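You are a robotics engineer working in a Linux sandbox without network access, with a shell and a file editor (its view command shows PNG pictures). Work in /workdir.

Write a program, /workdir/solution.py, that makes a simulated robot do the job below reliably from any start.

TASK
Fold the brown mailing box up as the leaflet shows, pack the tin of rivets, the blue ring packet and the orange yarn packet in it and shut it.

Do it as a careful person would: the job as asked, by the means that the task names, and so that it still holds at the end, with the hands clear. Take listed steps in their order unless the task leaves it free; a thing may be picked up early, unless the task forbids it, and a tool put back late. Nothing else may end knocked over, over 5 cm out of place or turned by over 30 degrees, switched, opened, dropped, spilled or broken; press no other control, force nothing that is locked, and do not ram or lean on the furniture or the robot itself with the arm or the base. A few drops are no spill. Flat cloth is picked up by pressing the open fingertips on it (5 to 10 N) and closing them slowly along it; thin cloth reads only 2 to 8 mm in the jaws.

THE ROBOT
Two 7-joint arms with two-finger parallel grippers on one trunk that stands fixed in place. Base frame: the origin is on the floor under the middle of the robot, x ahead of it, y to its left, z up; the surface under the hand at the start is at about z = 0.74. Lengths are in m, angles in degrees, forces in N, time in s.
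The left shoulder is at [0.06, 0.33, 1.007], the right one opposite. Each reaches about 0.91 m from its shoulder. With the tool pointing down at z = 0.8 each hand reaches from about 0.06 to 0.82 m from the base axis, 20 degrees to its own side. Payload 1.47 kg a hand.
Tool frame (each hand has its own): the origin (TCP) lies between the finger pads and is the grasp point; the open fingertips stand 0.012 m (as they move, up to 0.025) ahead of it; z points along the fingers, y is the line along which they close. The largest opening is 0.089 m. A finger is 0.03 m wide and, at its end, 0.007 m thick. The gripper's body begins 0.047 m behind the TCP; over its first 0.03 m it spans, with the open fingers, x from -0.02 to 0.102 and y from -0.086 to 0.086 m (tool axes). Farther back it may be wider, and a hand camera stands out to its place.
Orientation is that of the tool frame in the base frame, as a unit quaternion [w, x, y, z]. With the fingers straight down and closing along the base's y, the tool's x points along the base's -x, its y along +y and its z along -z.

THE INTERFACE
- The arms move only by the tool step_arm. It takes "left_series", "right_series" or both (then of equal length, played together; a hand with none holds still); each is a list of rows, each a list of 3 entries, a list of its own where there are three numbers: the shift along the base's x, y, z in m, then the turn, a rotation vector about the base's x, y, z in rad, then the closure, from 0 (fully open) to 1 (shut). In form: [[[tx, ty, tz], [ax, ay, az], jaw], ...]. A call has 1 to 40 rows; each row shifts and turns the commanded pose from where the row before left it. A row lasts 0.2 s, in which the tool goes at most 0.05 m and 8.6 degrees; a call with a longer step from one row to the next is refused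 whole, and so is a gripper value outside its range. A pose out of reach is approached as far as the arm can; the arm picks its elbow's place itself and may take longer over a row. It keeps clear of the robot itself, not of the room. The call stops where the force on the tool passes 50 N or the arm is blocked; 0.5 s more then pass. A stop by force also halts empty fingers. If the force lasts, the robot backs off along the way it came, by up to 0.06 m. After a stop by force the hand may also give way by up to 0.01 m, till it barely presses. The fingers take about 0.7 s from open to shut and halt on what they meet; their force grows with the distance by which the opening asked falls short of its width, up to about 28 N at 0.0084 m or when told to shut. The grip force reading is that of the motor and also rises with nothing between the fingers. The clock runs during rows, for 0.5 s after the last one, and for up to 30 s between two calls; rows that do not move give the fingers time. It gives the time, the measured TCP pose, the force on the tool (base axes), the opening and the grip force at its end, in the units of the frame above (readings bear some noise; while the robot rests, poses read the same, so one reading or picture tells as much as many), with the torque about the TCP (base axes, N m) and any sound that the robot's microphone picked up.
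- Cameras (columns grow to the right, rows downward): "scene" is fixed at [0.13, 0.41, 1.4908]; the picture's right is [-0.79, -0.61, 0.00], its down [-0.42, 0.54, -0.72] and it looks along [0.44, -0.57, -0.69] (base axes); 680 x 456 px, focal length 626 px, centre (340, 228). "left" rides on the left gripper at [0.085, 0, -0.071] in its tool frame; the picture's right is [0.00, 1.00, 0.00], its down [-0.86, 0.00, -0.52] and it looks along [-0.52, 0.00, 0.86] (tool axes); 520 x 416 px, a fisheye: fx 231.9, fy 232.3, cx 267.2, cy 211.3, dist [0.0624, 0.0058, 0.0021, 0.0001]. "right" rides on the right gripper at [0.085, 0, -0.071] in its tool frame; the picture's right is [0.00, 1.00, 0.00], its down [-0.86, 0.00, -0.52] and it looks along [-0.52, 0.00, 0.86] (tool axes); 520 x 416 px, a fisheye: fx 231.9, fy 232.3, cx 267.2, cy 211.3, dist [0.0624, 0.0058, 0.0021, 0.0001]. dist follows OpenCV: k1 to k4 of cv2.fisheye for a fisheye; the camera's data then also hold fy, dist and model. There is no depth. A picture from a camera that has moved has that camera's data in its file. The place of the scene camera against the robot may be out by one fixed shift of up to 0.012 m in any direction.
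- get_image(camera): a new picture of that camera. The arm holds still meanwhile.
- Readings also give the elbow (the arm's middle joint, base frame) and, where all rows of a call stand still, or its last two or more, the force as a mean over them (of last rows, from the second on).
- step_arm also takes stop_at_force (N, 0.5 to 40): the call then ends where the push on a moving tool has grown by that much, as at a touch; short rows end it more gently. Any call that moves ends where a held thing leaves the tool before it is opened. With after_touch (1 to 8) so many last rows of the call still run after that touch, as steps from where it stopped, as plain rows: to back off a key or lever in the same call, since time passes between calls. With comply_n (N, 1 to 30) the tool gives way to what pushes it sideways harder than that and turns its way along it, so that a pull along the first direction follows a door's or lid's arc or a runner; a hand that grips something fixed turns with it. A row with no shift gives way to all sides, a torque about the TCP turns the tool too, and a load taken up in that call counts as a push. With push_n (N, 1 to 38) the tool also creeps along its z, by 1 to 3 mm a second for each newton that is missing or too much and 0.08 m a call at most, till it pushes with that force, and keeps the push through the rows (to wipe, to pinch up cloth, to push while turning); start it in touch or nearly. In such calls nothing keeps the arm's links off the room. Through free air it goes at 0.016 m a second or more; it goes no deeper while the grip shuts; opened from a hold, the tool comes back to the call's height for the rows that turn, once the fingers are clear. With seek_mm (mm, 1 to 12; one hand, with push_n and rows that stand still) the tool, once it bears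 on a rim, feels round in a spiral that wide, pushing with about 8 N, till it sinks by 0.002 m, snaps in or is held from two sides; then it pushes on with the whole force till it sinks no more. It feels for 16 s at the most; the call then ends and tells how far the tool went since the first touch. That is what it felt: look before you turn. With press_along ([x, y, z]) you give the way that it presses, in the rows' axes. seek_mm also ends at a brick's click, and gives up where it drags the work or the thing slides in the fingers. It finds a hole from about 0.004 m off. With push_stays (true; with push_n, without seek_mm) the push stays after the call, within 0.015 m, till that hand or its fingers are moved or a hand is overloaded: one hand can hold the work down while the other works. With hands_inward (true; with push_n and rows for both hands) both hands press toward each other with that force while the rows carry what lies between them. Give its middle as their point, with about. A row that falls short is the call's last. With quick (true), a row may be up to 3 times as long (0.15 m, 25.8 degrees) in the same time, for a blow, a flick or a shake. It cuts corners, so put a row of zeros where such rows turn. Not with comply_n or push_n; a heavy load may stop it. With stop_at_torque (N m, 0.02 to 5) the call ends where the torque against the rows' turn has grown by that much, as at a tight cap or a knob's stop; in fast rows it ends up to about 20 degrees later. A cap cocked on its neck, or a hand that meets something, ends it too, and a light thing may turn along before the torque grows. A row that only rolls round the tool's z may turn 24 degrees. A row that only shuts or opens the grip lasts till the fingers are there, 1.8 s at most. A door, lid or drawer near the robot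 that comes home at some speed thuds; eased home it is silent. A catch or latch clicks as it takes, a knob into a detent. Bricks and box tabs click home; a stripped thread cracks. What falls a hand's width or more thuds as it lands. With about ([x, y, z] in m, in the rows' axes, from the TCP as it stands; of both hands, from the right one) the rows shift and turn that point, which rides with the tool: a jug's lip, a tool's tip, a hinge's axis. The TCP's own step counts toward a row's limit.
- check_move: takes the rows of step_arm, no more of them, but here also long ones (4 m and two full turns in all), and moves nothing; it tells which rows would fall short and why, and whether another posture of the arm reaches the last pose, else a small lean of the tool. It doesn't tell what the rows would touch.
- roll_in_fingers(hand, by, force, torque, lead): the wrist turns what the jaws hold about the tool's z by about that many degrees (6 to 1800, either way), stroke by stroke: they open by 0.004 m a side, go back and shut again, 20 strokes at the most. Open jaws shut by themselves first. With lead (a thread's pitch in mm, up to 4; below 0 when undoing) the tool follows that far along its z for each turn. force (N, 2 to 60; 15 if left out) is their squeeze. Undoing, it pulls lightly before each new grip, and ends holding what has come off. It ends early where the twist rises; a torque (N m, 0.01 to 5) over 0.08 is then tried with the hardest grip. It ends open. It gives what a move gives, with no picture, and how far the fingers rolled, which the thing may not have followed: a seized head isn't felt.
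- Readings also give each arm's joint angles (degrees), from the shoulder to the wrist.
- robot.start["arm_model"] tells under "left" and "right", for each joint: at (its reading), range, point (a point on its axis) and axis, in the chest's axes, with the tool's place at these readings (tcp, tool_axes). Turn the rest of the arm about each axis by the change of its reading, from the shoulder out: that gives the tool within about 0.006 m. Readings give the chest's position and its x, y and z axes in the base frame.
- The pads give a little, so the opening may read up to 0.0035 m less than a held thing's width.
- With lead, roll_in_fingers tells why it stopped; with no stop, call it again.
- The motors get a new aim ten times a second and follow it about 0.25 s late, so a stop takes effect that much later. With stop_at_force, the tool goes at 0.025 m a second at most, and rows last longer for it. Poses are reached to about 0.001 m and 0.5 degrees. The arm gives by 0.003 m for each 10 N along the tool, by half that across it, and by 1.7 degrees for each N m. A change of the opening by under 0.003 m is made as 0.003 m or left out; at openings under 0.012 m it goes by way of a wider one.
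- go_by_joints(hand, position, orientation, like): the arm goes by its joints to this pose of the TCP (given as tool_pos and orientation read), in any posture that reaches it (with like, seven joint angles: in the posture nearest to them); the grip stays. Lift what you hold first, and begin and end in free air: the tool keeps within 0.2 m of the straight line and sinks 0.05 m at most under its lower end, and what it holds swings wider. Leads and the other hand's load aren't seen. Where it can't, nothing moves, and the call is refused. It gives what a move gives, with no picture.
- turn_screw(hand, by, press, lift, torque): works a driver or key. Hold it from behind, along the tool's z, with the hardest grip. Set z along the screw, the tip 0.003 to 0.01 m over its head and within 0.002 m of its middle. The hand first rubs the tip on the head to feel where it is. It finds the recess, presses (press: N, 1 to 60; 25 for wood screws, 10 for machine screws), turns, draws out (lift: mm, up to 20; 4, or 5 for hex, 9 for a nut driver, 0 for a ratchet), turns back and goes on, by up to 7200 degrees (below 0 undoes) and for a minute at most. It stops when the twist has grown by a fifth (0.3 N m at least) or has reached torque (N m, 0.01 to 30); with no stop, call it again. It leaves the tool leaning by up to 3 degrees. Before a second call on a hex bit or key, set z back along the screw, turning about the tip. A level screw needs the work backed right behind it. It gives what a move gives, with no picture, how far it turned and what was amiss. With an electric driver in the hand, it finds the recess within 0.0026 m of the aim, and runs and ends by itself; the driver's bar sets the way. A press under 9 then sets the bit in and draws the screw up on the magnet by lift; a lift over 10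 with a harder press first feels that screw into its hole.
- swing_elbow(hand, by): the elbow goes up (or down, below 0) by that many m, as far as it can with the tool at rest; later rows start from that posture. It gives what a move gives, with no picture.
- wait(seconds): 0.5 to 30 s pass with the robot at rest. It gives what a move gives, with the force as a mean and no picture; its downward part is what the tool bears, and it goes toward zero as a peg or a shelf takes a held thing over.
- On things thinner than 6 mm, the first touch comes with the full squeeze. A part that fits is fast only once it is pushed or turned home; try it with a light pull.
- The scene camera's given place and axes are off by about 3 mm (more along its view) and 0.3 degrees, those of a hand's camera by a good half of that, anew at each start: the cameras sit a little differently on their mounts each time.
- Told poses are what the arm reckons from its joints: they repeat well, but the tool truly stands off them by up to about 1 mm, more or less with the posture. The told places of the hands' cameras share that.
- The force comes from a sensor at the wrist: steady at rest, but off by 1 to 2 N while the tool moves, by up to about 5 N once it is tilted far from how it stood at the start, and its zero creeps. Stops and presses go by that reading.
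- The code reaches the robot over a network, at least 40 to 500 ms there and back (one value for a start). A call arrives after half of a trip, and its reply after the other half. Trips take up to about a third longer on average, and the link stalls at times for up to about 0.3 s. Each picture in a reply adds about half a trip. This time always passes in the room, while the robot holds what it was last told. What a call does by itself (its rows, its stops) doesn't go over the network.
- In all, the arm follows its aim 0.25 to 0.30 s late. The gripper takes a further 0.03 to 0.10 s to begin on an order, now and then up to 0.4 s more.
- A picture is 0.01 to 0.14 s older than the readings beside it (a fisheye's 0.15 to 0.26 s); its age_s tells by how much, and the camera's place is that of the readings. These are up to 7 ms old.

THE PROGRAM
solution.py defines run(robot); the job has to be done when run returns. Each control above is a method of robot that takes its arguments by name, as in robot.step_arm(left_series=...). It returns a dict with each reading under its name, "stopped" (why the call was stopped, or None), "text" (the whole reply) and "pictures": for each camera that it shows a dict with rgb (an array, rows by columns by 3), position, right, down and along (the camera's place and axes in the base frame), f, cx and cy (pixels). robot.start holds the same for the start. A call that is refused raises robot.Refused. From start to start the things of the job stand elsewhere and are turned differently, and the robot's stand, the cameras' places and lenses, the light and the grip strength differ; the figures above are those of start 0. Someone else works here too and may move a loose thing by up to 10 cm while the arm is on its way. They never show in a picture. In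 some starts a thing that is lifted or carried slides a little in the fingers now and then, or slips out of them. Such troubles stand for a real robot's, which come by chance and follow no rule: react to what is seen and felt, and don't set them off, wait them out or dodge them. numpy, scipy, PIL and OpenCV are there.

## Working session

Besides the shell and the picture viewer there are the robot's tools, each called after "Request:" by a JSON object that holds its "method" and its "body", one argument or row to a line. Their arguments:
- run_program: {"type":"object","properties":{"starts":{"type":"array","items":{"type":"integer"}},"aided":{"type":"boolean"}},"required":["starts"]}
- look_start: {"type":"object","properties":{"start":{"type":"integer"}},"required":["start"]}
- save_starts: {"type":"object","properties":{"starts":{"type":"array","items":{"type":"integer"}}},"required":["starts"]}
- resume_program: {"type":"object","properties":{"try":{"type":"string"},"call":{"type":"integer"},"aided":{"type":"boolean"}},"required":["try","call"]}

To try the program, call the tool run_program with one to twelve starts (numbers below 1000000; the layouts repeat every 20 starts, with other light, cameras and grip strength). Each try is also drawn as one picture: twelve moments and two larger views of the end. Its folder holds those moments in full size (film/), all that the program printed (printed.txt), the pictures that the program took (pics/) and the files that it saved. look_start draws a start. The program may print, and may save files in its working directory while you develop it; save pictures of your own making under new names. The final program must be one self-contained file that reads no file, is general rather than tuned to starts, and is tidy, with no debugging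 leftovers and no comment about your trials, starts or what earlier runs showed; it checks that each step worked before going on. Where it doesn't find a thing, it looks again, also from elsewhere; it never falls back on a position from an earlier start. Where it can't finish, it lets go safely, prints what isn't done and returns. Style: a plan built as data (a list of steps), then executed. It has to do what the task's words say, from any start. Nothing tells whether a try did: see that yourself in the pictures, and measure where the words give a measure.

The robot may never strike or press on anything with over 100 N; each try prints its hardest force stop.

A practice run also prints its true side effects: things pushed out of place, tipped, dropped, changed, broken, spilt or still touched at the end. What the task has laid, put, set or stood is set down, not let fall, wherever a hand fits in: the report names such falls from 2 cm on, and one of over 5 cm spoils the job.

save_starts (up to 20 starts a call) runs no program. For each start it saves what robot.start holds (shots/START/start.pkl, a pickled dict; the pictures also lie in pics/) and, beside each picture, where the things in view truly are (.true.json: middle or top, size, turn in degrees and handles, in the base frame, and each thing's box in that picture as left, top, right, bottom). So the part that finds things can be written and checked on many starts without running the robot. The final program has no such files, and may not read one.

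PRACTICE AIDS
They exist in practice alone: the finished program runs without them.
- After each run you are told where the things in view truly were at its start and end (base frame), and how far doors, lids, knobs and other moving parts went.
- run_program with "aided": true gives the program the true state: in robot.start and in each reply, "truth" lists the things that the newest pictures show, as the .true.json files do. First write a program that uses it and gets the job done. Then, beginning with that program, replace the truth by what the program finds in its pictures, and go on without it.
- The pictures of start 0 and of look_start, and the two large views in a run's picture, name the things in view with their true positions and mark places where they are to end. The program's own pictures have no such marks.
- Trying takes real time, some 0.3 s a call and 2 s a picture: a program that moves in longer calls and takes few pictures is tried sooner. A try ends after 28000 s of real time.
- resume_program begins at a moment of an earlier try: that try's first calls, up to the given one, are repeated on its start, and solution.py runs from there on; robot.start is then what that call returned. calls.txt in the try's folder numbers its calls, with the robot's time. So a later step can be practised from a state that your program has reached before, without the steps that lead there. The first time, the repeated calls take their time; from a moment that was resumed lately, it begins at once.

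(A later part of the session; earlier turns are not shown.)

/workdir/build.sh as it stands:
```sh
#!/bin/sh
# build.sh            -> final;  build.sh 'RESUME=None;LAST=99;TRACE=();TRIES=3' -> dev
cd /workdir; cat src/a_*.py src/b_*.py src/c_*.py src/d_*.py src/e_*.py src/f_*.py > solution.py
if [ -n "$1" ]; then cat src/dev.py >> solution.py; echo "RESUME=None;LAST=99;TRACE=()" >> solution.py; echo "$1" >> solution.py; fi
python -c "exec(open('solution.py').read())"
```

```bash
cd /workdir && cat src/b_vision.py
```

```text
# ---------------------------------------------------------------- seeing

PLACE = ("x", "y", "yaw")


def project(picture, eye, axes, points):
    """Pixels of world points in a hand camera's fisheye picture."""
    x, y, z = np.moveaxis((points - eye) @ axes, -1, 0)
    radius = np.maximum(np.hypot(x, y), 1e-9)
    theta = np.arctan2(radius, z)
    scale = theta * np.polyval([*picture["dist"][::-1], 1], theta ** 2) / radius
    return np.stack([picture["cx"] + picture["f"] * x * scale,
                     picture["cy"] + picture["fy"] * y * scale], -1).astype(np.float32)


def remounted(eye, axes, error):
    """A camera's place and axes after a shift and a turn in its own axes."""
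    return eye + axes @ error[:3], axes @ Rotation.from_rotvec(np.radians(error[3:])).as_matrix()


class Shot:
    """A hand camera's picture, balanced to a grey table, and where the robot doesn't hide it."""

    def __init__(self, picture, error, balls):
        self.picture = picture
        told = np.column_stack([picture[axis] for axis in ("right", "down", "along")])
        self.eye, self.axes = remounted(from_robot(picture["position"]), told, error)
        rgb = cv2.GaussianBlur(picture["rgb"].astype(np.float32), (0, 0), 0.6) + 4
        rows, columns = np.indices(rgb.shape[:2])
        self.clear = ((np.hypot(columns - picture["cx"], rows - picture["cy"]) < 255) & (rows < 335)).astype(np.uint8)
        spans = np.linalg.norm(balls[:, :3] - self.eye, axis=1)
        for ball, span, pixel in zip(balls, spans, self.pixels(balls[:, :3])):
            if ball[3] < 0.3 * span or span > 130:
                radius = picture["f"] * np.arcsin(min(1.0, (1.1 * ball[3] + 2) / span))
                cv2.circle(self.clear, (int(pixel[0]), int(pixel[1])), int(radius), 0, -1)
        seen = rgb[self.clear > 0]
        seen = seen[seen.min(1) > 0.6 * np.median(seen.min(1))]
        warmth = np.log(seen[:, 0] / seen[:, 2])
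        grey = np.median(seen[np.abs(warmth - np.percentile(warmth, 20)) < 0.08], 0)
        self.rgb = (rgb / grey).astype(np.float32)

    def pixels(self, points):
        return project(self.picture, self.eye, self.axes, points)


class Chart:
    """A shot laid out on a level plane, as a map seen from above."""

    def __init__(self, shot, low, high, step, height=0.0):
        self.shot, self.low, self.step, self.height = shot, np.asarray(low, float)[:2], step, height
        x, y = np.meshgrid(np.arange(low[0], high[0], step), np.arange(low[1], high[1], step))
        self.points = np.dstack([x, y, np.full_like(x, height)])
        pixels = shot.pixels(self.points)
        self.rgb = cv2.remap(shot.rgb, pixels, None, cv2.INTER_LINEAR, borderValue=(1, 1, 1))
        self.seen = cv2.remap(shot.clear, pixels, None, cv2.INTER_NEAREST) > 0
        self.warmth = np.log(self.rgb[..., 0] / self.rgb[..., 2])
        self.trust = (np.clip((self.rgb[..., 0] - 0.1) / 0.1, 0, 1) * self.seen).astype(np.float32)
        self.brown = np.clip((self.warmth - 0.28) / 0.16, -1, 1) * self.trust

    def cover(self, solids):
        """What convex solids hide of the plane from the camera, as a mask from 0 to 1."""
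        mask, eye = np.zeros(self.seen.shape, np.uint8), self.shot.eye
        for solid in solids:
            stretch = (eye[2] - self.height) / np.maximum(eye[2] - solid[:, 2:], 20)
            pixels = (eye[:2] + (solid[:, :2] - eye[:2]) * stretch - self.low) / self.step
            cv2.fillConvexPoly(mask, cv2.convexHull((pixels * 16).astype(np.int32)), 255, cv2.LINE_AA, 4)
        return mask.astype(np.float32) / 255

    def misfit(self, solids, blur):
        """How much more or less brown there is than these solids would make."""
        excess = self.brown - self.trust * (2 * self.cover(solids) - 1)
        return cv2.GaussianBlur(excess, (0, 0), blur / self.step).ravel() * self.step * np.sqrt(blur / 60)


def charts_round(box, shots, margin, step):
    charts, corners = [], np.vstack(box.slabs())
    for shot in shots:
        stretch = shot.eye[2] / np.maximum(shot.eye[2] - corners[:, 2:], 0.4 * shot.eye[2])
        shadow = shot.eye[:2] + (corners[:, :2] - shot.eye[:2]) * stretch
        charts.append(Chart(shot, shadow.min(0) - margin, shadow.max(0) + margin, step))
    return charts


def least_misfit(misfit, start, spread, rounds):
    """The values near these, by about their spread, that make a misfit least (Gauss-Newton)."""
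    change, units = np.zeros(len(start)), np.eye(len(start))
    for _ in range(rounds):
        values = start + change * spread
        slope = np.array([misfit(values + unit * spread / 2) - misfit(values - unit * spread / 2) for unit in units])
        change -= np.linalg.solve(slope @ slope.T + units, slope @ misfit(values) + change)
    return start + change * spread


def fit(box, charts, creases, blur):
    """The box with its place and these creases changed to suit the pictures."""
    names = (*PLACE, *creases)

    def misfit(values):
        slabs = box.but(dict(zip(names, values))).slabs()
        return np.concatenate([chart.misfit(slabs, blur) for chart in charts])

    spread = blur * vec(1.5, 1.5, 0.5, *[3] * len(creases))
    return box.but(dict(zip(names, least_misfit(misfit, vec(*(box[name] for name in names)), spread, 4))))


def mounting_errors(box, shots):
    """How each camera sits on its hand, from its shots of the flat blank out of several directions."""
    charts = {hand: charts_round(box, shots[hand], 25, 1.5) for hand in HANDS}

    def misfit(values):
        slabs, parts = box.but(dict(zip(PLACE, values))).slabs(), []
        for hand, error in zip(HANDS, values[3:].reshape(2, 6)):
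            for chart in charts[hand]:
                shot = chart.shot
                eye, axes = remounted(shot.eye, shot.axes, error)
                parts.append(chart.misfit([shot.eye + (slab - eye) @ axes @ shot.axes.T for slab in slabs], 3))
        return np.concatenate(parts)

    start = vec(*(box[name] for name in PLACE), *np.zeros(12))
    values = least_misfit(misfit, start, vec(4, 4, 1, *[2, 2, 2.5, 0.3, 0.3, 0.3] * 2), 4)
    return dict(zip(HANDS, values[3:].reshape(2, 6)))


def scan(box, charts, name):
    """The box with that angle of a crease which suits the pictures best; in doubt, the one it has."""
    def merit(guess):
        brown = sum(np.vdot(chart.cover(guess.slabs()), chart.brown) * chart.step ** 2 for chart in charts)
        return brown - 4 * abs(guess[name] - box[name])

    return max([box] + [box.but({name: float(angle)}) for angle in range(0, 121, 6)], key=merit)


def agreement(box, charts):
    """The share of the outline's rim that is brown within and not brown without."""
    good = total = 0.0
    for chart in charts:
        inside = (chart.cover(box.slabs()) > 0.5).astype(np.uint8)
        for side, sign in ((inside, 1), (1 - inside, -1)):
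            depth = cv2.distanceTransform(side, cv2.DIST_L2, 3) * chart.step
            rim = chart.brown[(depth > 3) & (depth < 9)] * sign
            good, total = good + (rim > 0.2).sum(), total + (np.abs(rim) > 0.2).sum()
    return good / total if total * charts[0].step ** 2 > 3000 else 0.0


def search(box, shots, yaws):
    """The place on the whole table that suits a box of this shape best."""
    step, half = 4.0, 340
    charts = [Chart(shot, (-150, -1050), (1200, 750), step) for shot in shots]
    brown = sum(chart.brown for chart in charts) / np.maximum(sum(chart.seen for chart in charts), 1)
    stencil = Chart(shots[0], box.origin - half, box.origin + half, step)
    best = (-np.inf, box)
    for yaw in yaws:
        inside = stencil.cover(box.but({"yaw": yaw}).slabs())
        rim = cv2.dilate(inside, np.ones((11, 11))) - inside
        match = cv2.matchTemplate(brown.astype(np.float32), inside - 2 * rim, cv2.TM_CCORR)
        _, value, _, corner = cv2.minMaxLoc(match)
        x, y = charts[0].low + np.array(corner) * step + half
        if value > best[0]:
            best = (value, box.but({"x": x, "y": y, "yaw": yaw}))
    return best[1]


def table_edge(shots, beyond):
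    """The x of the table's front edge, short of a place that is on the table."""
    xs, steps = np.arange(100.0, beyond, 4), []
    for shot in shots:
        chart = Chart(shot, (xs[0], -450), (beyond, 350), 4)
        light = np.where(chart.seen & (np.abs(chart.warmth) < 0.3), np.log(chart.rgb.mean(2)), np.nan)
        steps.append(light[:, 6:] - light[:, :-6])
    steps = np.vstack(steps)
    known = np.isfinite(steps).sum(0)
    if known.max() < 40:
        raise Setback("the table's edge is not in view")
    rising = ((steps > 0.15).sum(0) > 0.6 * known) & (known >= 40)
    return xs[3:-3][rising].max() if rising.any() else xs[3:-3][known >= 40].min()


def clutter(box, shots, edge):
    """Points of the coloured things that lie on the table to the left of the box."""
    points = []
    for shot in shots:
        chart = Chart(shot, (edge, box["y"]), (edge + 500, 450), 4)
        coloured = chart.seen & (np.abs(chart.warmth) > 0.45) & (chart.rgb.max(2) > 0.25)
        own = cv2.dilate(chart.cover(box.slabs()), np.ones((7, 7))) > 0
        others = cv2.morphologyEx((coloured & ~own).astype(np.uint8), cv2.MORPH_OPEN, np.ones((3, 3)))
        points.append(chart.points[others > 0][:, :2])
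    return np.vstack(points)
```

```bash
cd /workdir && cat src/c_hands.py src/d_job.py
```

```text
# ---------------------------------------------------------------- the arms

CLEAR_HEIGHT = 215


class Arm:
    """One arm's joints, to pick a posture with the elbow up and the wrist unflipped."""

    def __init__(self, hand, start):
        model, chest = start["arm_model"][hand], from_robot(start["chest position"])
        self.side = 1 if hand == "right" else -1
        self.at, self.range, self.axes = (np.array(model[key]) for key in ("at", "range", "axis"))
        self.points = chest + 1000 * np.array(model["point"])
        self.tcp = chest + 1000 * np.array(model["tcp"])
        self.tool = Rotation.from_matrix(np.array(model["tool_axes"]).T).as_matrix()

    def forward(self, angles):
        """The tool's place and axes, and each joint's point and axis."""
        spin, shift, points, axes = np.eye(3), np.zeros(3), [], []
        for point, axis, change in zip(self.points, self.axes, angles - self.at):
            points.append(spin @ point + shift)
            axes.append(spin @ axis)
            spin = spin @ turn(axis, change)
            shift = points[-1] - spin @ point
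        return spin @ self.tcp + shift, spin @ self.tool, np.array(points), np.array(axes)

    def solve(self, pose, angles):
        """Joint angles for a pose, found from these, and by how much they miss it."""
        for _ in range(60):
            place, tool, points, axes = self.forward(angles)
            miss = np.r_[pose.place - place, 300 * Rotation.from_matrix(pose.axes @ tool.T).as_rotvec()]
            if np.linalg.norm(miss) < 0.2:
                break
            slope = np.vstack([np.cross(axes, place - points).T, 300 * axes.T])
            change = np.degrees(slope.T @ np.linalg.solve(slope @ slope.T + 100 * np.eye(6), miss))
            angles = np.clip(angles + change * min(1, 15 / np.abs(change).max()), *self.range.T)
        return angles, np.linalg.norm(miss)

    def reaching(self, points):
        """Tool axes for these points of the table: the camera away from the shoulder, leaning back if it is far."""
        x, y, _ = max((point - self.points[0] for point in points), key=np.linalg.norm)
        away = np.degrees(np.arctan2(y, x))
        return pointing_down(away, np.clip((np.hypot(x, y) - 620) / 7, 0, 35), away + 180)

    def posture(self, pose):
        x, y, _ = pose.place - 250 * pose.axes[:, 2] - self.points[0]
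        swing = self.side * np.degrees(np.arctan2(y, x))
        found = [self.solve(pose, vec(swing, 10, 0, 90, 0, 80, roll)) for roll in (-120, 0, 120)]
        return min(found, key=lambda f: 100 * f[1] + np.abs(f[0]) @ vec(0, 0, 1, 0, 0.5, 0, 0.2))[0]


def relative(start, end):
    """The shift and the rotation vector from one pose to another."""
    return end.place - start.place, Rotation.from_matrix(end.axes @ start.axes.T).as_rotvec()


def moved(pose, shift):
    return pose._replace(place=pose.place + shift)


def raised(pose, height=CLEAR_HEIGHT):
    return moved(pose, UP * max(0, height - pose.place[2]))


def row(start, end):
    shift, spin = relative(start, end)
    return [(shift / 1000).tolist(), spin.tolist(), float(np.clip(1 - end.gap / WIDEST, 0, 1))]


def in_steps(start, stops, step, swing):
    """Stops (each a pose by hand) with as many poses between as keep each row short."""
    frames = []
    for stop in stops:
        moves = {hand: relative(start[hand], stop[hand]) for hand in stop}
        count = int(np.ceil(max(max(np.linalg.norm(shift) / step, np.degrees(np.linalg.norm(spin)) / swing, 1)
                                for shift, spin in moves.values())))
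        for share in np.arange(1, count + 1) / count:
            frames.append({hand: Pose(start[hand].place + share * shift,
                                      Rotation.from_rotvec(share * spin).as_matrix() @ start[hand].axes,
                                      stop[hand].gap) for hand, (shift, spin) in moves.items()})
        start = stop
    return frames


class Hands:
    """Both hands: where they are aimed, and what they feel and see."""

    def __init__(self, robot):
        self.robot, self.reading = robot, robot.start
        self.arms = {hand: Arm(hand, robot.start) for hand in HANDS}
        self.aim = {hand: self.pose(hand) for hand in HANDS}
        self.zero = {hand: np.zeros(3) for hand in HANDS}
        self.mounting = {hand: np.zeros(6) for hand in HANDS}
        self.heard = ""

    def pose(self, hand):
        w, x, y, z = self.reading[f"{hand}_orientation"]
        return Pose(from_robot(self.reading[f"{hand}_tool_pos"]), Rotation.from_quat([x, y, z, w]).as_matrix(),
                    1000 * self.reading[f"{hand}_finger_gap"])

    def force(self, hand):
        return vec(*self.reading[f"{hand}_wrist_force"]) - self.zero[hand]

    def tare(self, hand):
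        self.zero[hand] = vec(*self.reading[f"{hand}_wrist_force"])

    def wait(self, seconds):
        self.reading = self.robot.wait(seconds=seconds)

    def shot(self, hand):
        picture = self.robot.get_image(camera=hand)["pictures"][hand]
        return Shot(picture, self.mounting[hand], np.vstack([hand_balls(self.pose(each)) for each in HANDS]))

    def jump(self, hand, pose):
        """Go to a pose in free air by the joints, into a good posture."""
        x, y, z, w = Rotation.from_matrix(pose.axes).as_quat().tolist()
        self.reading = self.robot.go_by_joints(hand=hand, position=to_robot(pose.place), orientation=[w, x, y, z],
                                               like=self.arms[hand].posture(pose).tolist())
        self.aim[hand] = self.pose(hand)._replace(gap=self.aim[hand].gap)

    def move(self, step=45, swing=8, still=0, touch=None, **ways):
        """Take either hand or both through lists of poses. Tells whether a touch of that force ended it."""
        stops = [dict(zip(ways, poses)) for poses in zip(*ways.values())]
        frames = in_steps(self.aim, stops + stops[-1:] * still, step, swing)
        options = {"stop_at_force": touch} if touch else {}
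        while frames:
            batch = frames[:40]
            series = {f"{hand}_series": [row(a[hand], b[hand]) for a, b in zip([self.aim] + batch, batch)]
                      for hand in batch[0]}
            self.reading = self.robot.step_arm(**series, **options)
            self.heard += " ".join(re.findall("heard.*", self.reading["text"]))
            stopped, meant = self.reading["stopped"], {**self.aim, **batch[-1]}
            if not stopped and "out of reach" not in self.reading["text"]:
                self.aim, frames = meant, frames[40:]
                continue
            self.aim = {hand: self.pose(hand)._replace(gap=meant[hand].gap) for hand in HANDS}
            if stopped and "left the tool" in stopped:
                rest = frames[int(re.search(r"row (\d+)", stopped)[1]) - 1:]
                frames = in_steps(self.aim, [{**meant, **frame} for frame in rest], step, swing)
            elif stopped and touch and "limit" not in stopped and "blocked" not in stopped:
                return True
            else:
                raise Setback(stopped or "a pose was out of reach")
        return False

    def go(self, hand, *poses, **options):
        return self.move(**{hand: poses}, **options)

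    def ease(self, hand, pose):
        """Go gently to a pose that should be free, and take the force there as zero."""
        if self.go(hand, pose, touch=6, still=2):
            raise Setback("a hand met something on its way down")
        self.tare(hand)

    def bearing(self, hand, force, give, shift=0.0):
        """The pose, shifted so, at which a hand that gives by so many mm a newton would feel this force."""
        return moved(self.aim[hand], shift + (self.force(hand) - force) * give)

    def above(self, **poses):
        """Rise, and go to high over these poses."""
        self.move(**{hand: [raised(self.aim[hand])] for hand in HANDS})
        self.move(still=1, **{hand: [raised(pose)] for hand, pose in poses.items()})


# ---------------------------------------------------------------- what is known of the table

VIEWPOINTS = [((470, 220), (470, -220)), ((430, 100), (430, -400)), ((560, 320), (560, -100))]


def viewpoint(spot):
    return Box().tip((*spot, 290), pointing_down(0, 12, 180))


class Job:
    """The hands, the box as last seen, and the table."""

    def __init__(self, robot):
        self.hands = Hands(robot)
        self.box = Box(x=500, y=-200, yaw=180)
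        self.shots, self.edge = [], None

    def look_from(self, left, right):
        self.hands.above(left=left, right=right)
        self.shots = [self.hands.shot(hand) for hand in HANDS]

    def look_over_box(self, camera=FAR, height=220):
        self.look_from(self.box.tip((10, -140, height), pointing_down(camera)),
                       self.box.tip((10, 120, height), pointing_down(camera)))

    def settle(self, box, creases):
        """Fit a guess at the box to the pictures. Tells whether the fit was good enough to keep."""
        charts = charts_round(box, self.shots, 80, 3.0)
        box = fit(box, charts, (), 9)
        for name in creases:
            box = scan(box, charts, name)
        box = fit(box, charts, creases, 5)
        charts = charts_round(box, self.shots, 20, 1.2)
        box = fit(box, charts, creases, 2)
        if agreement(box, charts) > 0.8:
            self.box = box
        return self.box is box

    def find(self, creases):
        """Search the whole table for the box, from one viewpoint after another."""
        for spots in VIEWPOINTS:
            self.look_from(*map(viewpoint, spots))
            if self.settle(search(self.box, self.shots, range(0, 360, 5)), creases):
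                return
        raise Setback("the box is not to be seen")

    def look(self, creases=()):
        """Measure the box's place and these creases."""
        for _ in range(2):
            self.look_over_box()
            if self.settle(self.box, creases):
                return
            if not self.settle(search(self.box, self.shots, self.box["yaw"] + np.arange(-40, 41, 5)), creases):
                self.find(creases)
```

```bash
cd /workdir && cat src/e_skills.py src/f_plan.py src/dev.py
```

```text
# ---------------------------------------------------------------- working the card

SOFT, FIRM = vec(0.7, 0.7, 0.5), vec(0.42, 0.42, 0.45)
HOLDING = {"left": pointing_down(FRONT, 22, FRONT), "right": pointing_down(BACK, 22, BACK)}


def spoke(way, angle):
    """The unit vector along a panel that lay this way and is folded up by this angle."""
    return level(way) * np.cos(np.radians(angle)) + UP * np.sin(np.radians(angle))


def survey(job):
    """Bring the arms into a good posture, and find the blank and the table's edge."""
    hands = job.hands
    for hand, spot in zip(HANDS, VIEWPOINTS[0]):
        hands.go(hand, hands.aim[hand]._replace(place=vec(400, 1.2 * spot[1], 350), gap=0.0))
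    for hand in HANDS:
        hands.jump(hand, hands.aim[hand]._replace(axes=pointing_down(0)))
    job.find(())
    job.edge = table_edge(job.shots, job.box["x"] - 60)


def calibrate(job):
    """Learn how the cameras sit on the hands, by seeing the flat blank from several sides."""
    views = []
    for camera in (FRONT, BACK, FAR):
        job.look_over_box(camera)
        views.append(job.shots)
    for hand, error in mounting_errors(job.box, dict(zip(HANDS, zip(*views)))).items():
        job.hands.mounting[hand] += error
    job.look()


def touch_card(hands, hand, pose):
    """Lower the shut fingertips toward a pose on the table till they touch the card that lies there."""
    hands.go(hand, moved(pose, 60 * UP), still=2)
    hands.tare(hand)
    if not hands.go(hand, moved(pose, -6 * UP), touch=3) or hands.pose(hand).place[2] > pose.place[2] + 18:
        raise Setback("the card is not where it was seen")


def hold(hands, hand, pose, force):
    """Hold the box down, building the force up bit by bit so that it doesn't slide."""
    touch_card(hands, hand, pose)
    for share in (0.3, 0.6, 0.85, 1, 1):
        hands.go(hand, hands.bearing(hand, share * force * UP, FIRM), step=3)


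def roomy_place(job, inset):
    """The box set square, as near and as far left as the table's edge and the things on it allow."""
    goal = job.box.but({"x": max(job.edge + inset, 410), "y": 0, "yaw": 180})
    things, y = clutter(job.box, job.shots, job.edge), -40
    for slab in goal.slabs():
        abreast = things[(things[:, 0] > slab[:, 0].min() - 30) & (things[:, 0] < slab[:, 0].max() + 30)]
        y = min([y, *(abreast[:, 1] - 42 - slab[:, 1].max())])
    return goal.but({"y": y})


def drag(job, goal):
    """Drag the box toward a place with one hand pressed on the floor and one on the lid."""
    hands, box = job.hands, job.box
    spots = {"left": vec(0, -15, 0), "right": vec(0, 193, 0)}
    shift, twist = goal.origin - box.origin, wrap(goal["yaw"] - box["yaw"])
    share = min(1, 150 / max(np.linalg.norm(goal.world(spot) - box.world(spot)) for spot in spots.values()))
    stages = [box.moved(part * shift, part * twist) for part in np.linspace(0, share, 5)]
    ways = {}
    for hand, spot in spots.items():
        # The fingertips slide ahead of the card by nearly a third of its way.
        slip = 0.3 * (stages[-1].world(spot) - box.world(spot)) @ stages[2].axes
        axes = stages[2].axes.T @ hands.arms[hand].reaching([stage.world(spot) for stage in stages])
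        ways[hand] = [stage.tip(spot + part * slip, axes) for stage, part in zip(stages, np.linspace(-0.5, 0.5, 5))]
    hands.above(**{hand: way[0] for hand, way in ways.items()})
    for hand, way in ways.items():
        touch_card(hands, hand, way[0])
    pressed = {hand: hands.aim[hand].place - 5 * UP - way[0].place for hand, way in ways.items()}
    hands.move(step=15, swing=4, **{hand: [moved(pose, pressed[hand]) for pose in way]
                                    for hand, way in ways.items()})
    job.box = stages[-1]


def slide(job, inset):
    """Bring the box to where both hands can work on it; it goes left last, past what lies there."""
    goal = roomy_place(job, inset)
    for _ in range(7):
        across, along, _ = np.abs(goal.origin - job.box.origin)
        twist = abs(wrap(goal["yaw"] - job.box["yaw"]))
        if max(across, along) < 12 and twist < 4:
            return
        drag(job, goal if across < 40 and twist < 12 else goal.but({"y": min(job.box["y"], goal["y"])}))
        job.look()
    raise Setback("the box would not slide to its place")


def lift_edge(job, hand, camera, hinge, way, length, push, angles, weight):
    """Raise a flat panel a little by the friction of a finger's pad on its edge, while the other hand holds."""
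    hands, holder, heading = job.hands, OTHER[hand], way + job.box["yaw"]

    def at(reach, height):
        return job.box.pad(hinge + level(way) * reach + UP * height, pointing_down(camera, 5, way), 62, way)

    hands.go(hand, at(length + 7, 60))
    hands.ease(hand, at(length + 7, 8))
    hands.go(hand, at(length + 7, -1), at(length - 6, -1), step=7)
    for angle in angles:
        height = hands.pose(hand).place[2] - at(0, 0.8).place[2]
        step = length * (spoke(heading, angle) - spoke(heading, np.degrees(np.arcsin(np.clip(height / length, 0, 1)))))
        force = spoke(heading, angle) * push - spoke(heading, angle + 90) * min(220, 15 * angle) / length
        counter = weight * UP - 0.75 * (force - force[2] * UP)
        hands.move(step=4, **{hand: [hands.bearing(hand, force, SOFT, step)],
                              holder: [hands.bearing(holder, counter, FIRM)]})
        if hands.force(hand) @ spoke(heading, angle) < 0.35 * push:
            raise Setback("the panel's edge slipped off the finger")
    hands.move(step=6, **{hand: [at(length + 8, 8)], holder: [hands.bearing(holder, 20 * UP, FIRM)]})


def push_over(job, hand, camera, hinge, way, length, over, pause, gap):
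    """Get a fingertip under a panel that is a little raised, and bend it well past where it is to stay."""
    hands, box = job.hands, job.box

    def at(reach, height, lean=17):
        return box.pad(hinge + level(way) * reach + UP * height, pointing_down(camera, lean, way), gap, way)

    def behind(angle):
        point = spoke(0, angle) * (length - 10) + spoke(0, angle - 90) * CARD / 2
        return at(point[0], point[2] + CARD / 2, np.interp(angle, (50, 110), (17, 12)))

    if hands.aim[hand].place[2] > 100:
        hands.go(hand, at(length + 8, 60))
        hands.ease(hand, at(length + 8, 5))
    hands.go(hand, at(length + 8, 5), at(length - 10, 5), step=10)
    hands.go(hand, *map(behind, np.linspace(15, over, 9)), step=7)
    hands.wait(pause)
    hands.go(hand, *map(behind, np.linspace(over, 45, 5)), step=12)
    hands.go(hand, at(length + 8, 110))


def fold_up(job, panel, spot, lean, camera, lift_at, push_at, over, pause, gap=62):
    """Fold up a panel of the floor or the lid with the right hand, while the left holds at a spot."""
    _, way, offset, outline = PANELS[panel]
    length = max(np.array(outline) @ level(way)[:2]) - offset
    hinge = [level(way) * offset + np.abs(level(way + 90)) * along for along in (lift_at, push_at)]
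    holding = job.box.tip((*spot, 0), pointing_down(FRONT, lean, FRONT))
    job.hands.above(left=holding,
                    right=job.box.pad(hinge[0] + level(way) * (length + 7), pointing_down(camera, 5, way), 62, way))
    hold(job.hands, "left", holding, 26)
    if job.box[panel] < 13:
        lift_edge(job, "right", camera, hinge[0], way, length, 15, (1, 6, 13, 22, 32, 42), 26)
    push_over(job, "right", camera, hinge[1], way, length, over, pause, gap)


def fold_ears(job, end, over, pause):
    """Bend in the two ears at the front or the back end, while the other hand holds the floor."""
    hands, box = job.hands, job.box
    hand, spot, name = ("left", (0, 25), "front") if end == FRONT else ("right", (0, -18), "back")
    holder, axes = OTHER[hand], pointing_down(end)
    finger = np.array([(x, y, z) for z, width, depth in ((0, 16, 6), (-7, 9, 12), (-22, 9, 12), (-22, 16, 6))
                       for x in (-width, width) for y in (-depth, depth)]) @ axes.T

    def behind(side, angle, height=18):
        """The pose at which the fingers just touch the ear of this side, bent by this angle."""
        way = PANELS[side][1]
        up, inward = spoke(way, box[side]), spoke(way, box[side] + 90)
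        along, ahead = (turn(np.cross(level(end), inward), angle) @ v for v in (level(end), inward))
        point = level(way) * 76.5 + level(end) * 73.5 + UP * CARD / 2 + 20 * up + 36 * along
        point -= ahead * ((finger @ ahead).max() + CARD / 2)
        return box.tip((*point[:2], max(point[2], height)), axes)

    hands.above(**{hand: behind("far side", -14), holder: box.tip((*spot, 0), HOLDING[holder])})
    hold(hands, holder, box.tip((*spot, 0), HOLDING[holder]), 20)
    for side in ("far side", "near side"):
        hands.go(hand, behind(side, -14, 80), behind(side, -14, 58))
        hands.ease(hand, behind(side, -14))
        hands.go(hand, *(behind(side, angle) for angle in np.linspace(0, over, 12)), step=12, still=1)
        hands.wait(pause)
        hands.go(hand, *(behind(side, angle) for angle in np.linspace(over, 62, 5)), behind(side, 62, 80), step=20)


def raise_front(job):
    """Swing the whole front up by its far edge, which creases the front wall and the wall top."""
    hands, box = job.hands, job.box

    def at(y, z):
        return box.pad((0, y, z), pointing_down(FAR, 10, FRONT), 62, FRONT)

    hands.above(left=at(-178, 0), right=box.tip((0, 25, 0), HOLDING["right"]))
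    hold(hands, "right", box.tip((0, 25, 0), HOLDING["right"]), 20)
    if box["front wall"] < 5:
        lift_edge(job, "left", FAR, vec(0, -76.5, 0), FRONT, 94.5, 7, (1, 8, 18, 28, 38), 20)
    else:
        hands.go("left", at(-182, 60))
    hands.go("left", at(-180, 9), at(-163, 19.5), at(-147, 47), at(-122.5, 67.5), at(-89.5, 78.5), at(-70, 80),
             at(-54.5, 78), step=12)
    hands.wait(4)
    hands.go("left", at(-90, 82), at(-120, 78), at(-165, 70), at(-165, 120), step=15)


def roll_wall(job):
    """Roll the front over the ears, pinch it till the tabs are at the slots, and press them home."""
    hands, box = job.hands, job.box

    def hook(y, z):
        return box.tip((0, y, z), pointing_down(FRONT, 12, FRONT))

    def claw(y, z, lean, gap):
        return box.pad((0, y, z), pointing_down(FAR, lean, FRONT), gap, FRONT)

    def on_ears(z):
        return box.tip((0, 75, z), pointing_down(BACK), WIDEST)

    # Pressing on the back ears keeps both sides upright.
    hands.above(left=hook(-165, 0), right=on_ears(0))
    hands.move(left=[hook(-165, 110)], right=[on_ears(70)])
    hands.ease("right", on_ears(58))
    hands.go("right", on_ears(46), on_ears(26), step=3, still=2)
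    if hands.force("right")[2] < 4:
        raise Setback("the back ears are not under the fingers")
    hands.go("left", hook(-165, 50))
    hands.go("left", hook(-138, 58), hook(-110, 68), hook(-80, 66), hook(-58, 57), hook(-42, 49), hook(-25, 44),
             hook(-21, 36), hook(-25, 28), hook(-32, 20), hook(-39, 15), step=6, still=1)
    hands.wait(4)
    hands.go("left", hook(-28, 26), hook(-22, 40), hook(-30, 58), hook(-55, 76), hook(-75, 90), hook(-110, 110), step=10)
    hands.heard = ""
    hands.go("left", claw(-122, 95, 25, 86), claw(-122, 34, 25, 86))
    for stage in ((-100, 37, 25, 78), (-80, 38, 25, 62), (-79.5, 34, 20, 50), (-79.5, 24, 15, 46),
                  (-79.5, 16, 10, 37), (-79.5, 11, 5, 26), (-79, 9, 0, 18), (-78.5, 9, 0, 10)):
        hands.go("left", claw(*stage), step=6, swing=3, still=2)
    hands.go("left", hands.aim["left"]._replace(gap=0.0), still=4)
    hands.go("right", on_ears(100))

    # The tabs drag on the floor; rocking the pinch walks them to the slots.
    wall = box.local(hands.pose("left").place) - tip_reach(0) * UP
    for lean in (0, 6, 0, 8, 0, -4, 8, 0):
        hands.go("left", box.tip(wall - vec(0, 1, 1), pointing_down(FAR, lean, FRONT)), swing=3, still=1)
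        if lean == 0 and hands.pose("left").gap < 11:
            break
    pinched = hands.pose("left").gap
    hands.go("left", hands.aim["left"]._replace(gap=44.0), still=3)
    hands.go("left", moved(hands.aim["left"], 70 * UP), step=20)
    if not 6 < pinched < 12:
        raise Setback("the inner wall did not come up to the slots")
    hands.go("left", box.tip((0, -70.5, 70), pointing_down(FAR)), still=2)
    hands.ease("left", box.tip((0, -70.5, 56), pointing_down(FAR)))
    hands.go("left", box.tip((0, -70.5, 30), pointing_down(FAR)), step=2, still=1)
    if "click" not in hands.heard:
        raise Setback("the tabs did not click into their slots")


def crease_back_wall(job):
    """Hold the lid flat and tip the tray up on end, which creases the back wall."""
    hands, box = job.hands, job.box

    def at(y, tilt):
        return box.heel(tipped((0, y, 22), tilt), pointing_down(FRONT, np.interp(tilt, (40, 92), (20, 5)), FRONT))

    hands.above(left=at(-88, 0), right=box.tip((0, 150, 0), HOLDING["right"]))
    hold(hands, "right", box.tip((0, 150, 0), HOLDING["right"]), 22)
    hands.go("left", raised(at(-88, 0), 90))
    hands.ease("left", at(-88, 0))
    hands.go("left", at(-68, 0), step=10, still=1)
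    hands.go("left", *(at(-68 - tilt / 45, tilt) for tilt in (10, 25, 40, 55, 70, 82, 92)), step=10)
    hands.wait(8)
    hands.go("left", *(at(-70, tilt) for tilt in (80, 65, 50, 40)), at(-110, 40), step=20)


def lower_tray(job):
    """Press the tipped tray down, so that the lid rises instead."""
    hands, box = job.hands, job.box

    def at(z, tilt):
        return box.tip(tipped((0, -73, z), tilt), pointing_down(FRONT, 10, FRONT))

    hands.above(left=at(75, box["tilt"]), right=box.tip((0, 260, 0), pointing_down(FAR)))
    hands.go("left", at(75, box["tilt"]), *(at(47, tilt) for tilt in np.linspace(box["tilt"], 0, 5)), step=15, still=1)


def on_lid(angle, along):
    """A point on the lid's outer face; the back wall and then the lid take the angle between them."""
    wall = min(angle, 90)
    return vec(0, 76.5, CARD / 2) + 45.5 * spoke(BACK, wall) + along * spoke(BACK, angle) + spoke(BACK, angle - 90) * CARD / 2


def shut_lid(job):
    """Swing the lid over with the right hand, while the left tucks its flap in behind the front wall."""
    hands, box = job.hands, job.box
    start = box["back wall"] + box["lid"]

    def pushing(angle, along, lean):
        axes = pointing_down(BACK, lean, BACK)
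        if angle < 90 - lean:
            return box.heel(on_lid(angle, 142) + axes[:, 2] * (142 - along), axes)
        return box.heel(on_lid(angle, along), axes)

    def front(y, z):
        return box.heel((0, y, z), pointing_down(FRONT, 25, FRONT))

    def tucking(angle, bend, along):
        hinge = on_lid(angle, 142) + spoke(BACK, angle + 90) * CARD / 2
        return front(*(hinge + along * spoke(BACK, angle + bend) + spoke(BACK, angle + bend - 90) * CARD / 2)[1:])

    behind = moved(pushing(start, 124, 20), box.axes @ vec(0, 30, 0))
    hands.above(left=front(-88, 0), right=behind)
    hands.go("left", front(-88, 60))
    hands.ease("left", front(-88, 25))
    hands.go("left", front(-78, 25))
    hands.ease("right", behind)
    stages = [(angle, 124, 20) for angle in np.linspace(start, max(start, 90), 5)]
    stages += [stage for stage in ((105, 105, 20), (120, 85, 20), (130, 70, 20), (140, 58, 20), (150, 48, 15),
                                   (158, 45, 10)) if stage[0] > start]
    hands.go("right", *(pushing(*stage) for stage in stages), step=12, still=1)
    hands.go("left", front(-100, 30), front(-105, 72), tucking(158, 55, 26), tucking(158, 80, 25),
             tucking(158, 104, 24), step=12, still=1)
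    for angle in (163, 168):
        hands.move(left=[tucking(angle, 104, 22)], right=[pushing(angle, 45, 5)], step=5, still=1)
    hands.go("left", front(-90, 65), front(-90, 100))
    hands.go("right", pushing(175, 45, 5), pushing(180, 45, 0), pushing(183, 45, 0), step=3, still=2)


# ---------------------------------------------------------------- the plan

# result gives for each crease the angle it should spring back to, and the least and the most that will do.
Step = namedtuple("Step", "name action settings result")
TRIES = 3

SIDE_FOLD = dict(spot=(0, -18), lean=22, camera=BACK, lift_at=12, push_at=35, over=133, pause=8)
WING_FOLD = dict(spot=(0, 168), lean=13, camera=BACK, lift_at=202, push_at=226, over=165, pause=8)
FLAP_FOLD = dict(spot=(24, 175), lean=13, camera=FAR, lift_at=-35, push_at=-35, over=120, pause=2, gap=34)
SQUARE = (90, 90, 90)

PLAN = [
    Step("find the blank", survey, {}, {}),
    Step("bring the blank within reach", slide, dict(inset=140), {}),
    Step("calibrate the cameras", calibrate, {}, {}),
    Step("fold up the near side", fold_up, dict(panel="near side", **SIDE_FOLD), {"near side": (75, 62, 100)}),
    Step("fold up the far side", fold_up, dict(panel="far side", **SIDE_FOLD), {"far side": (75, 62, 100)}),
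    Step("fold in the back ears", fold_ears, dict(end=BACK, over=155, pause=6),
         {"near back ear": (88, 50, 130), "far back ear": (88, 50, 130)}),
    Step("fold in the front ears", fold_ears, dict(end=FRONT, over=138, pause=4),
         {"near front ear": (79, 50, 130), "far front ear": (79, 50, 130)}),
    Step("fold up the front wall", raise_front, {}, {"front wall": (39, 20, 70), "wall top": (29, 0, 70)}),
    Step("roll the front over and lock its tabs", roll_wall, {},
         {"front wall": (90, 75, 125), "wall top": SQUARE, "inner wall": SQUARE, "near side": SQUARE,
          "far side": SQUARE, "near front ear": SQUARE, "far front ear": SQUARE}),
    Step("bring the lid within reach", slide, dict(inset=115), {}),
    Step("crease the back wall", crease_back_wall, {}, {"tilt": (40, 25, 60)}),
    Step("fold up the near wing", fold_up, dict(panel="near wing", **WING_FOLD), {"near wing": (95, 80, 125)}),
    Step("fold up the far wing", fold_up, dict(panel="far wing", **WING_FOLD), {"far wing": (95, 80, 125)}),
    Step("fold up the lid's flap", fold_up, dict(panel="flap", **FLAP_FOLD), {"flap": (65, 45, 100)}),
    Step("set the tray down", lower_tray, {}, {"tilt": (0, -6, 6), "back wall": (41, 25, 70)}),
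    Step("shut the lid", shut_lid, {}, {"back wall": SQUARE, "lid": (90, 84, 100), "flap": SQUARE}),
]


def carry_out(job, step):
    """Do a step and check what came of it, a few times if need be. Tells whether it is done."""
    measured = [name for name, (_, least, most) in step.result.items() if least < most]
    for attempt in range(TRIES):
        try:
            if attempt and job.shots:
                job.look(measured)
            step.action(job, **step.settings)
            job.box = job.box.but({name: angles[0] for name, angles in step.result.items()})
            if measured:
                job.look(measured)
            for name in measured:
                if not step.result[name][1] <= job.box[name] <= step.result[name][2]:
                    raise Setback(f"the {name} stands at {job.box[name]:.0f} degrees")
            return True
        except (Setback, job.hands.robot.Refused) as trouble:
            print(f"Could not {step.name}: {trouble}")
    return False


def run(robot):
    job = Job(robot)
    for number, step in enumerate(PLAN):
        if not carry_out(job, step):
            print("Not done:", "; ".join(rest.name for rest in PLAN[number:]))
            return
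    print("The box is folded, packed and shut.")


# ======================= DEV HOOKS (never in the final file)
import pickle, glob, copy, builtins, time, traceback
np.set_printoptions(suppress=True, linewidth=220, precision=1)
def log(*a):
    with open('log.txt','a') as f: builtins.print(*a,file=f)
print=log
TN={'near side':'right side','far side':'left side','near front ear':'right front ear','far front ear':'left front ear','near back ear':'right back ear','far back ear':'left back ear','front wall':'front wall','wall top':'wall top','inner wall':'inner wall','back wall':'back wall','lid':'lid','near wing':'right lid wing','far wing':'left lid wing','flap':'lid flap'}
AB=lambda n:n if n in('lid','flap','tilt') else ''.join(w[0] for w in n.split())
PIV={'right side':(76.5,0),'left side':(-76.5,0),'front wall':(0,-76.5),'back wall':(0,76.5)}
class Spy:
    def __init__(s,robot,n=0): s._r=robot; s.n=n; s.start=robot.start; s.Refused=robot.Refused; s.T={}; s.reset(); s.job=None; s.trace=False; s.last=None
    def reset(s): s.j6=[999,999]; s.j5=[0,0]; s.cl=999; s.F=[0,0]; s.j7=[0,0]; s.j4=[999,999]
    def __getattr__(s,k):
        f=getattr(s._r,k)
        def g(**kw):
            s.n+=1; r=f(**kw); s.last=r if k!='get_image' else s.last
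            for t in r.get('truth') or []: s.T[t['name']]=t
            for i,h in enumerate(HANDS):
                q=r.get(h+'_joint angles')
                if q: s.j6[i]=min(s.j6[i],q[5]); s.j5[i]=max(s.j5[i],abs(q[4])); s.j7[i]=max(s.j7[i],abs(q[6])); s.j4[i]=min(s.j4[i],q[3]); s.F[i]=max(s.F[i],np.linalg.norm(r[h+'_wrist_force']))
            x=[l[:200] for l in r.get('text','').split('\n') if ('heard' in l or 'stopped' in l or 'reach' in l) and not l.startswith('stops so far') and 'as much as was asked' not in l]
            if x: log('    @%d'%s.n,x)
            if s.trace and k in('step_arm','wait'): s.state('   @%d'%s.n,True)
            return r
        return g
    def true_box(s):
        b=s.T.get('brown mailing box')
        if not b: return None
        out=Box({n:s.T['brown mailing box '+m]['now'] for n,m in TN.items() if 'now' in s.T.get('brown mailing box '+m,{})})
        yaw=b['yaw']; tilt=b['tilt']; c=np.array(b['centre'])*1000
        a,d=s.T.get('brown mailing box right side'),s.T.get('brown mailing box left side')
        if a and d:
            v=np.array(a['pivot'])-d['pivot']; y2=np.degrees(np.arctan2(v[1],v[0]))
            if abs(wrap(y2-yaw))<1: yaw=yaw+wrap(y2-yaw)/2
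        o=c-turn(UP,yaw)@tipped((0,0,1.5),tilt)
        out.update(x=o[0],y=o[1],yaw=yaw,tilt=tilt); out['back wall']=out['back wall']-tilt
        return out
    def state(s,tag,hands=False):
        t=s.true_box(); b=s.job.box; o=''
        if hands:
            for h in HANDS:
                H=s.job.hands; H.reading=s.last; p=H.pose(h); tip=b.local(p.place+p.axes[:,2]*tip_reach(p.gap))
                if tip[2]<190: o+='%s%s g%.0f F%s '%(h[0],np.round(tip),p.gap,H.force(h)@b.axes)
        if t:
            o+='err%s %.1f '%(b.local(t.origin)[:2],wrap(t['yaw']-b['yaw']))
            o+=' '.join('%s=%.0f'%(AB(n),t[n])+('/%.0f'%b[n] if not hands and abs(b[n]-t[n])>4 else '') for n in list(TN)+['tilt'] if (abs(t[n])>1.5 or abs(b[n])>4) and not (b[n]==90 and abs(t[n]-90)<2.5))
        else: o+=' '.join('%s=%.0f'%(AB(n),b[n]) for n in list(TN)+['tilt'] if abs(b[n])>1 and b[n]!=90)
        log(tag,o)
_in_steps=in_steps
def in_steps(start,stops,step,swing):
    fr=_in_steps(start,stops,step,swing)
    for f in fr:
        A,B=(hand_balls({**start,**f}[h]) for h in HANDS)
        SPY.cl=min(SPY.cl,(np.linalg.norm(A[:,None,:3]-B[None,:,:3],axis=2)-A[:,3][:,None]-B[:,3][None]).min())
    return fr
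_agreement=agreement
def agreement(box,charts):
    a=_agreement(box,charts); SPY.agree.append(round(float(a),2))
    SPY.looks.append((SPY.n,dict(box),dict(SPY.true_box() or {}),[(c.shot.picture,c.shot.clear,SPY.job.hands.mounting[h].copy()) for c,h in zip(charts,HANDS)])); return a
_me=mounting_errors
def mounting_errors(box,shots):
    t0=time.time(); e=_me(box,shots); log('   mount',{h:np.round(v,2).tolist() for h,v in e.items()},'%.0fs'%(time.time()-t0))
    pickle.dump((dict(box),dict(SPY.true_box() or {}),{h:[(s.picture,s.clear) for s in v] for h,v in shots.items()}),open('calib.pkl','wb')); return e
def run(robot):
    global SPY
    first=0; SPY=Spy(robot); SPY.agree=[]; SPY.looks=[]
    if RESUME:
        m=pickle.load(open(glob.glob('/workdir/runs/%s_*'%RESUME[0])[0]+'/marks.pkl','rb'))[RESUME[1]]; first=RESUME[1]
        SPY.n=m['n']; SPY.T=m['T']; SPY.start={**m['reading'],**robot.start,'arm_model':m['arms'],'chest position':[0,0,1.0068]}
    job=Job(SPY); SPY.job=job; SPY.last=SPY.start; marks={}
    if RESUME:
        job.hands.aim={h:Pose(*a) for h,a in m['aim'].items()}; job.box=Box(m['box'])
        for k,v in m['rest'].items(): setattr(job,k,v)
        job.hands.mounting=m['mount']; job.shots=[Shot(p,m['mount'][k],np.vstack([hand_balls(job.hands.pose(h)) for h in HANDS])) for p,k in zip(m['shots'],HANDS)]
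    try:
        for number,step in list(enumerate(PLAN))[first:LAST+1]:
            marks[number]=copy.deepcopy(dict(n=SPY.n,mount=job.hands.mounting,T=SPY.T,arms=SPY.start['arm_model'],reading={k:v for k,v in job.hands.reading.items() if k!='pictures'},aim={h:tuple(a) for h,a in job.hands.aim.items()},box=dict(job.box),shots=[s.picture for s in job.shots],rest={k:v for k,v in vars(job).items() if k not in('hands','box','shots')}))
            pickle.dump(marks,open('marks.pkl','wb'))
            SPY.reset(); SPY.agree=[]; SPY.trace=number in TRACE; n0=SPY.n
            ok=carry_out(job,step); SPY.trace=False
            SPY.state('%d %s @%d t%.0f [%.0f %.0f %.0f] ag%s cl%.0f F%.0f/%.0f j4 %.0f/%.0f j5 %.0f/%.0f j6 %.0f/%.0f j7 %.0f/%.0f |'%(number,step.name[-16:],n0,job.hands.reading['time'],job.box['x'],job.box['y'],job.box['yaw'],SPY.agree,SPY.cl,*SPY.F,*SPY.j4,*SPY.j5,*SPY.j6,*SPY.j7))
            if not ok: log('GAVE UP'); break
        else:
            marks[number+1]=copy.deepcopy(dict(n=SPY.n,mount=job.hands.mounting,T=SPY.T,arms=SPY.start['arm_model'],reading={k:v for k,v in job.hands.reading.items() if k!='pictures'},aim={h:tuple(a) for h,a in job.hands.aim.items()},box=dict(job.box),shots=[s.picture for s in job.shots],rest={k:v for k,v in vars(job).items() if k not in('hands','box','shots')}))
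            pickle.dump(marks,open('marks.pkl','wb')); log('END @%d'%SPY.n)
    except Exception: log(traceback.format_exc())
    pickle.dump(SPY.looks,open('looks.pkl','wb'))
```

```bash
cd /workdir && cat vt.py lk.py && ./build.sh "LAST=99;TRIES=1"
```

```text
import json,glob,pickle,time,sys
from PIL import Image
for f in ('a_geometry','b_vision'): exec(open('/workdir/src/%s.py'%f).read())
np.set_printoptions(suppress=True,linewidth=200,precision=2)
def load(i): return pickle.load(open(f'/workdir/shots/{i}/start.pkl','rb'))
def truth(i):
    T={}
    for f in glob.glob('/workdir/shots/%d/pics/*.true.json'%i):
        for t in json.load(open(f))['things']: T[t['name']]=t
    return T
PIV={'right side':(76.5,0),'left side':(-76.5,0),'front wall':(0,-76.5),'back wall':(0,76.5),'wall top':(0,-121.5),'inner wall':(0,-128),'lid':(0,122),'lid flap':(0,264)}
def true_pose(T):
    A=[(0,0)];B=[np.array(T['brown mailing box']['centre'][:2])*1000]
    for n,p in PIV.items():
        t=T.get('brown mailing box '+n)
        if t: A.append(p);B.append(np.array(t['pivot'][:2])*1000)
    A=np.array(A,float);B=np.array(B); a=A-A.mean(0); b=B-B.mean(0)
    yaw=np.degrees(np.arctan2((a[:,0]*b[:,1]-a[:,1]*b[:,0]).sum(),(a*b).sum()))
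    o=B.mean(0)-turn(UP,yaw)[:2,:2]@A.mean(0); return o[0],o[1],yaw%360
def balls_of(r):
    out=[]
    for h in HANDS:
        q=r[h+'_orientation']; R=Rotation.from_quat([*q[1:],q[0]]).as_matrix(); out.append(hand_balls(Pose(from_robot(r[h+'_tool_pos']),R,r[h+'_finger_gap']*1000)))
    return np.vstack(out)
def draw(plan,box=None):
    im=np.clip(plan.rgb*140,0,255).astype(np.uint8); im[~plan.seen]//=3
    if box is not None:
        cs,_=cv2.findContours((plan.cover(box.slabs())>.5).astype(np.uint8),cv2.RETR_LIST,cv2.CHAIN_APPROX_NONE); cv2.drawContours(im,cs,-1,(0,255,0),1)
    return np.ascontiguousarray(im.transpose(1,0,2)[::-1,::-1])
def montage(ims,cols):
    h=max(i.shape[0] for i in ims); w=max(i.shape[1] for i in ims); M=np.zeros(((len(ims)+cols-1)//cols*h,cols*w,3),np.uint8)
    for k,i in enumerate(ims): M[k//cols*h:k//cols*h+i.shape[0],k%cols*w:k%cols*w+i.shape[1]]=i
    return M
def save(ims,cols,name='a'): Image.fromarray(montage(ims,cols)).save('/workdir/v/%s.png'%name)
exec(open('/workdir/vt.py').read())
def mk(p,clear,err=np.zeros(6)):
    s=Shot(p,err,np.array([[0,0,1e5,1.]])); s.clear=clear; return s
def looks(run):
    return [(n,Box(b),Box(t),[mk(*p) for p in ps]) for n,b,t,ps in pickle.load(open(glob.glob('/workdir/runs/%s_*'%run)[0]+'/looks.pkl','rb'))]
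```

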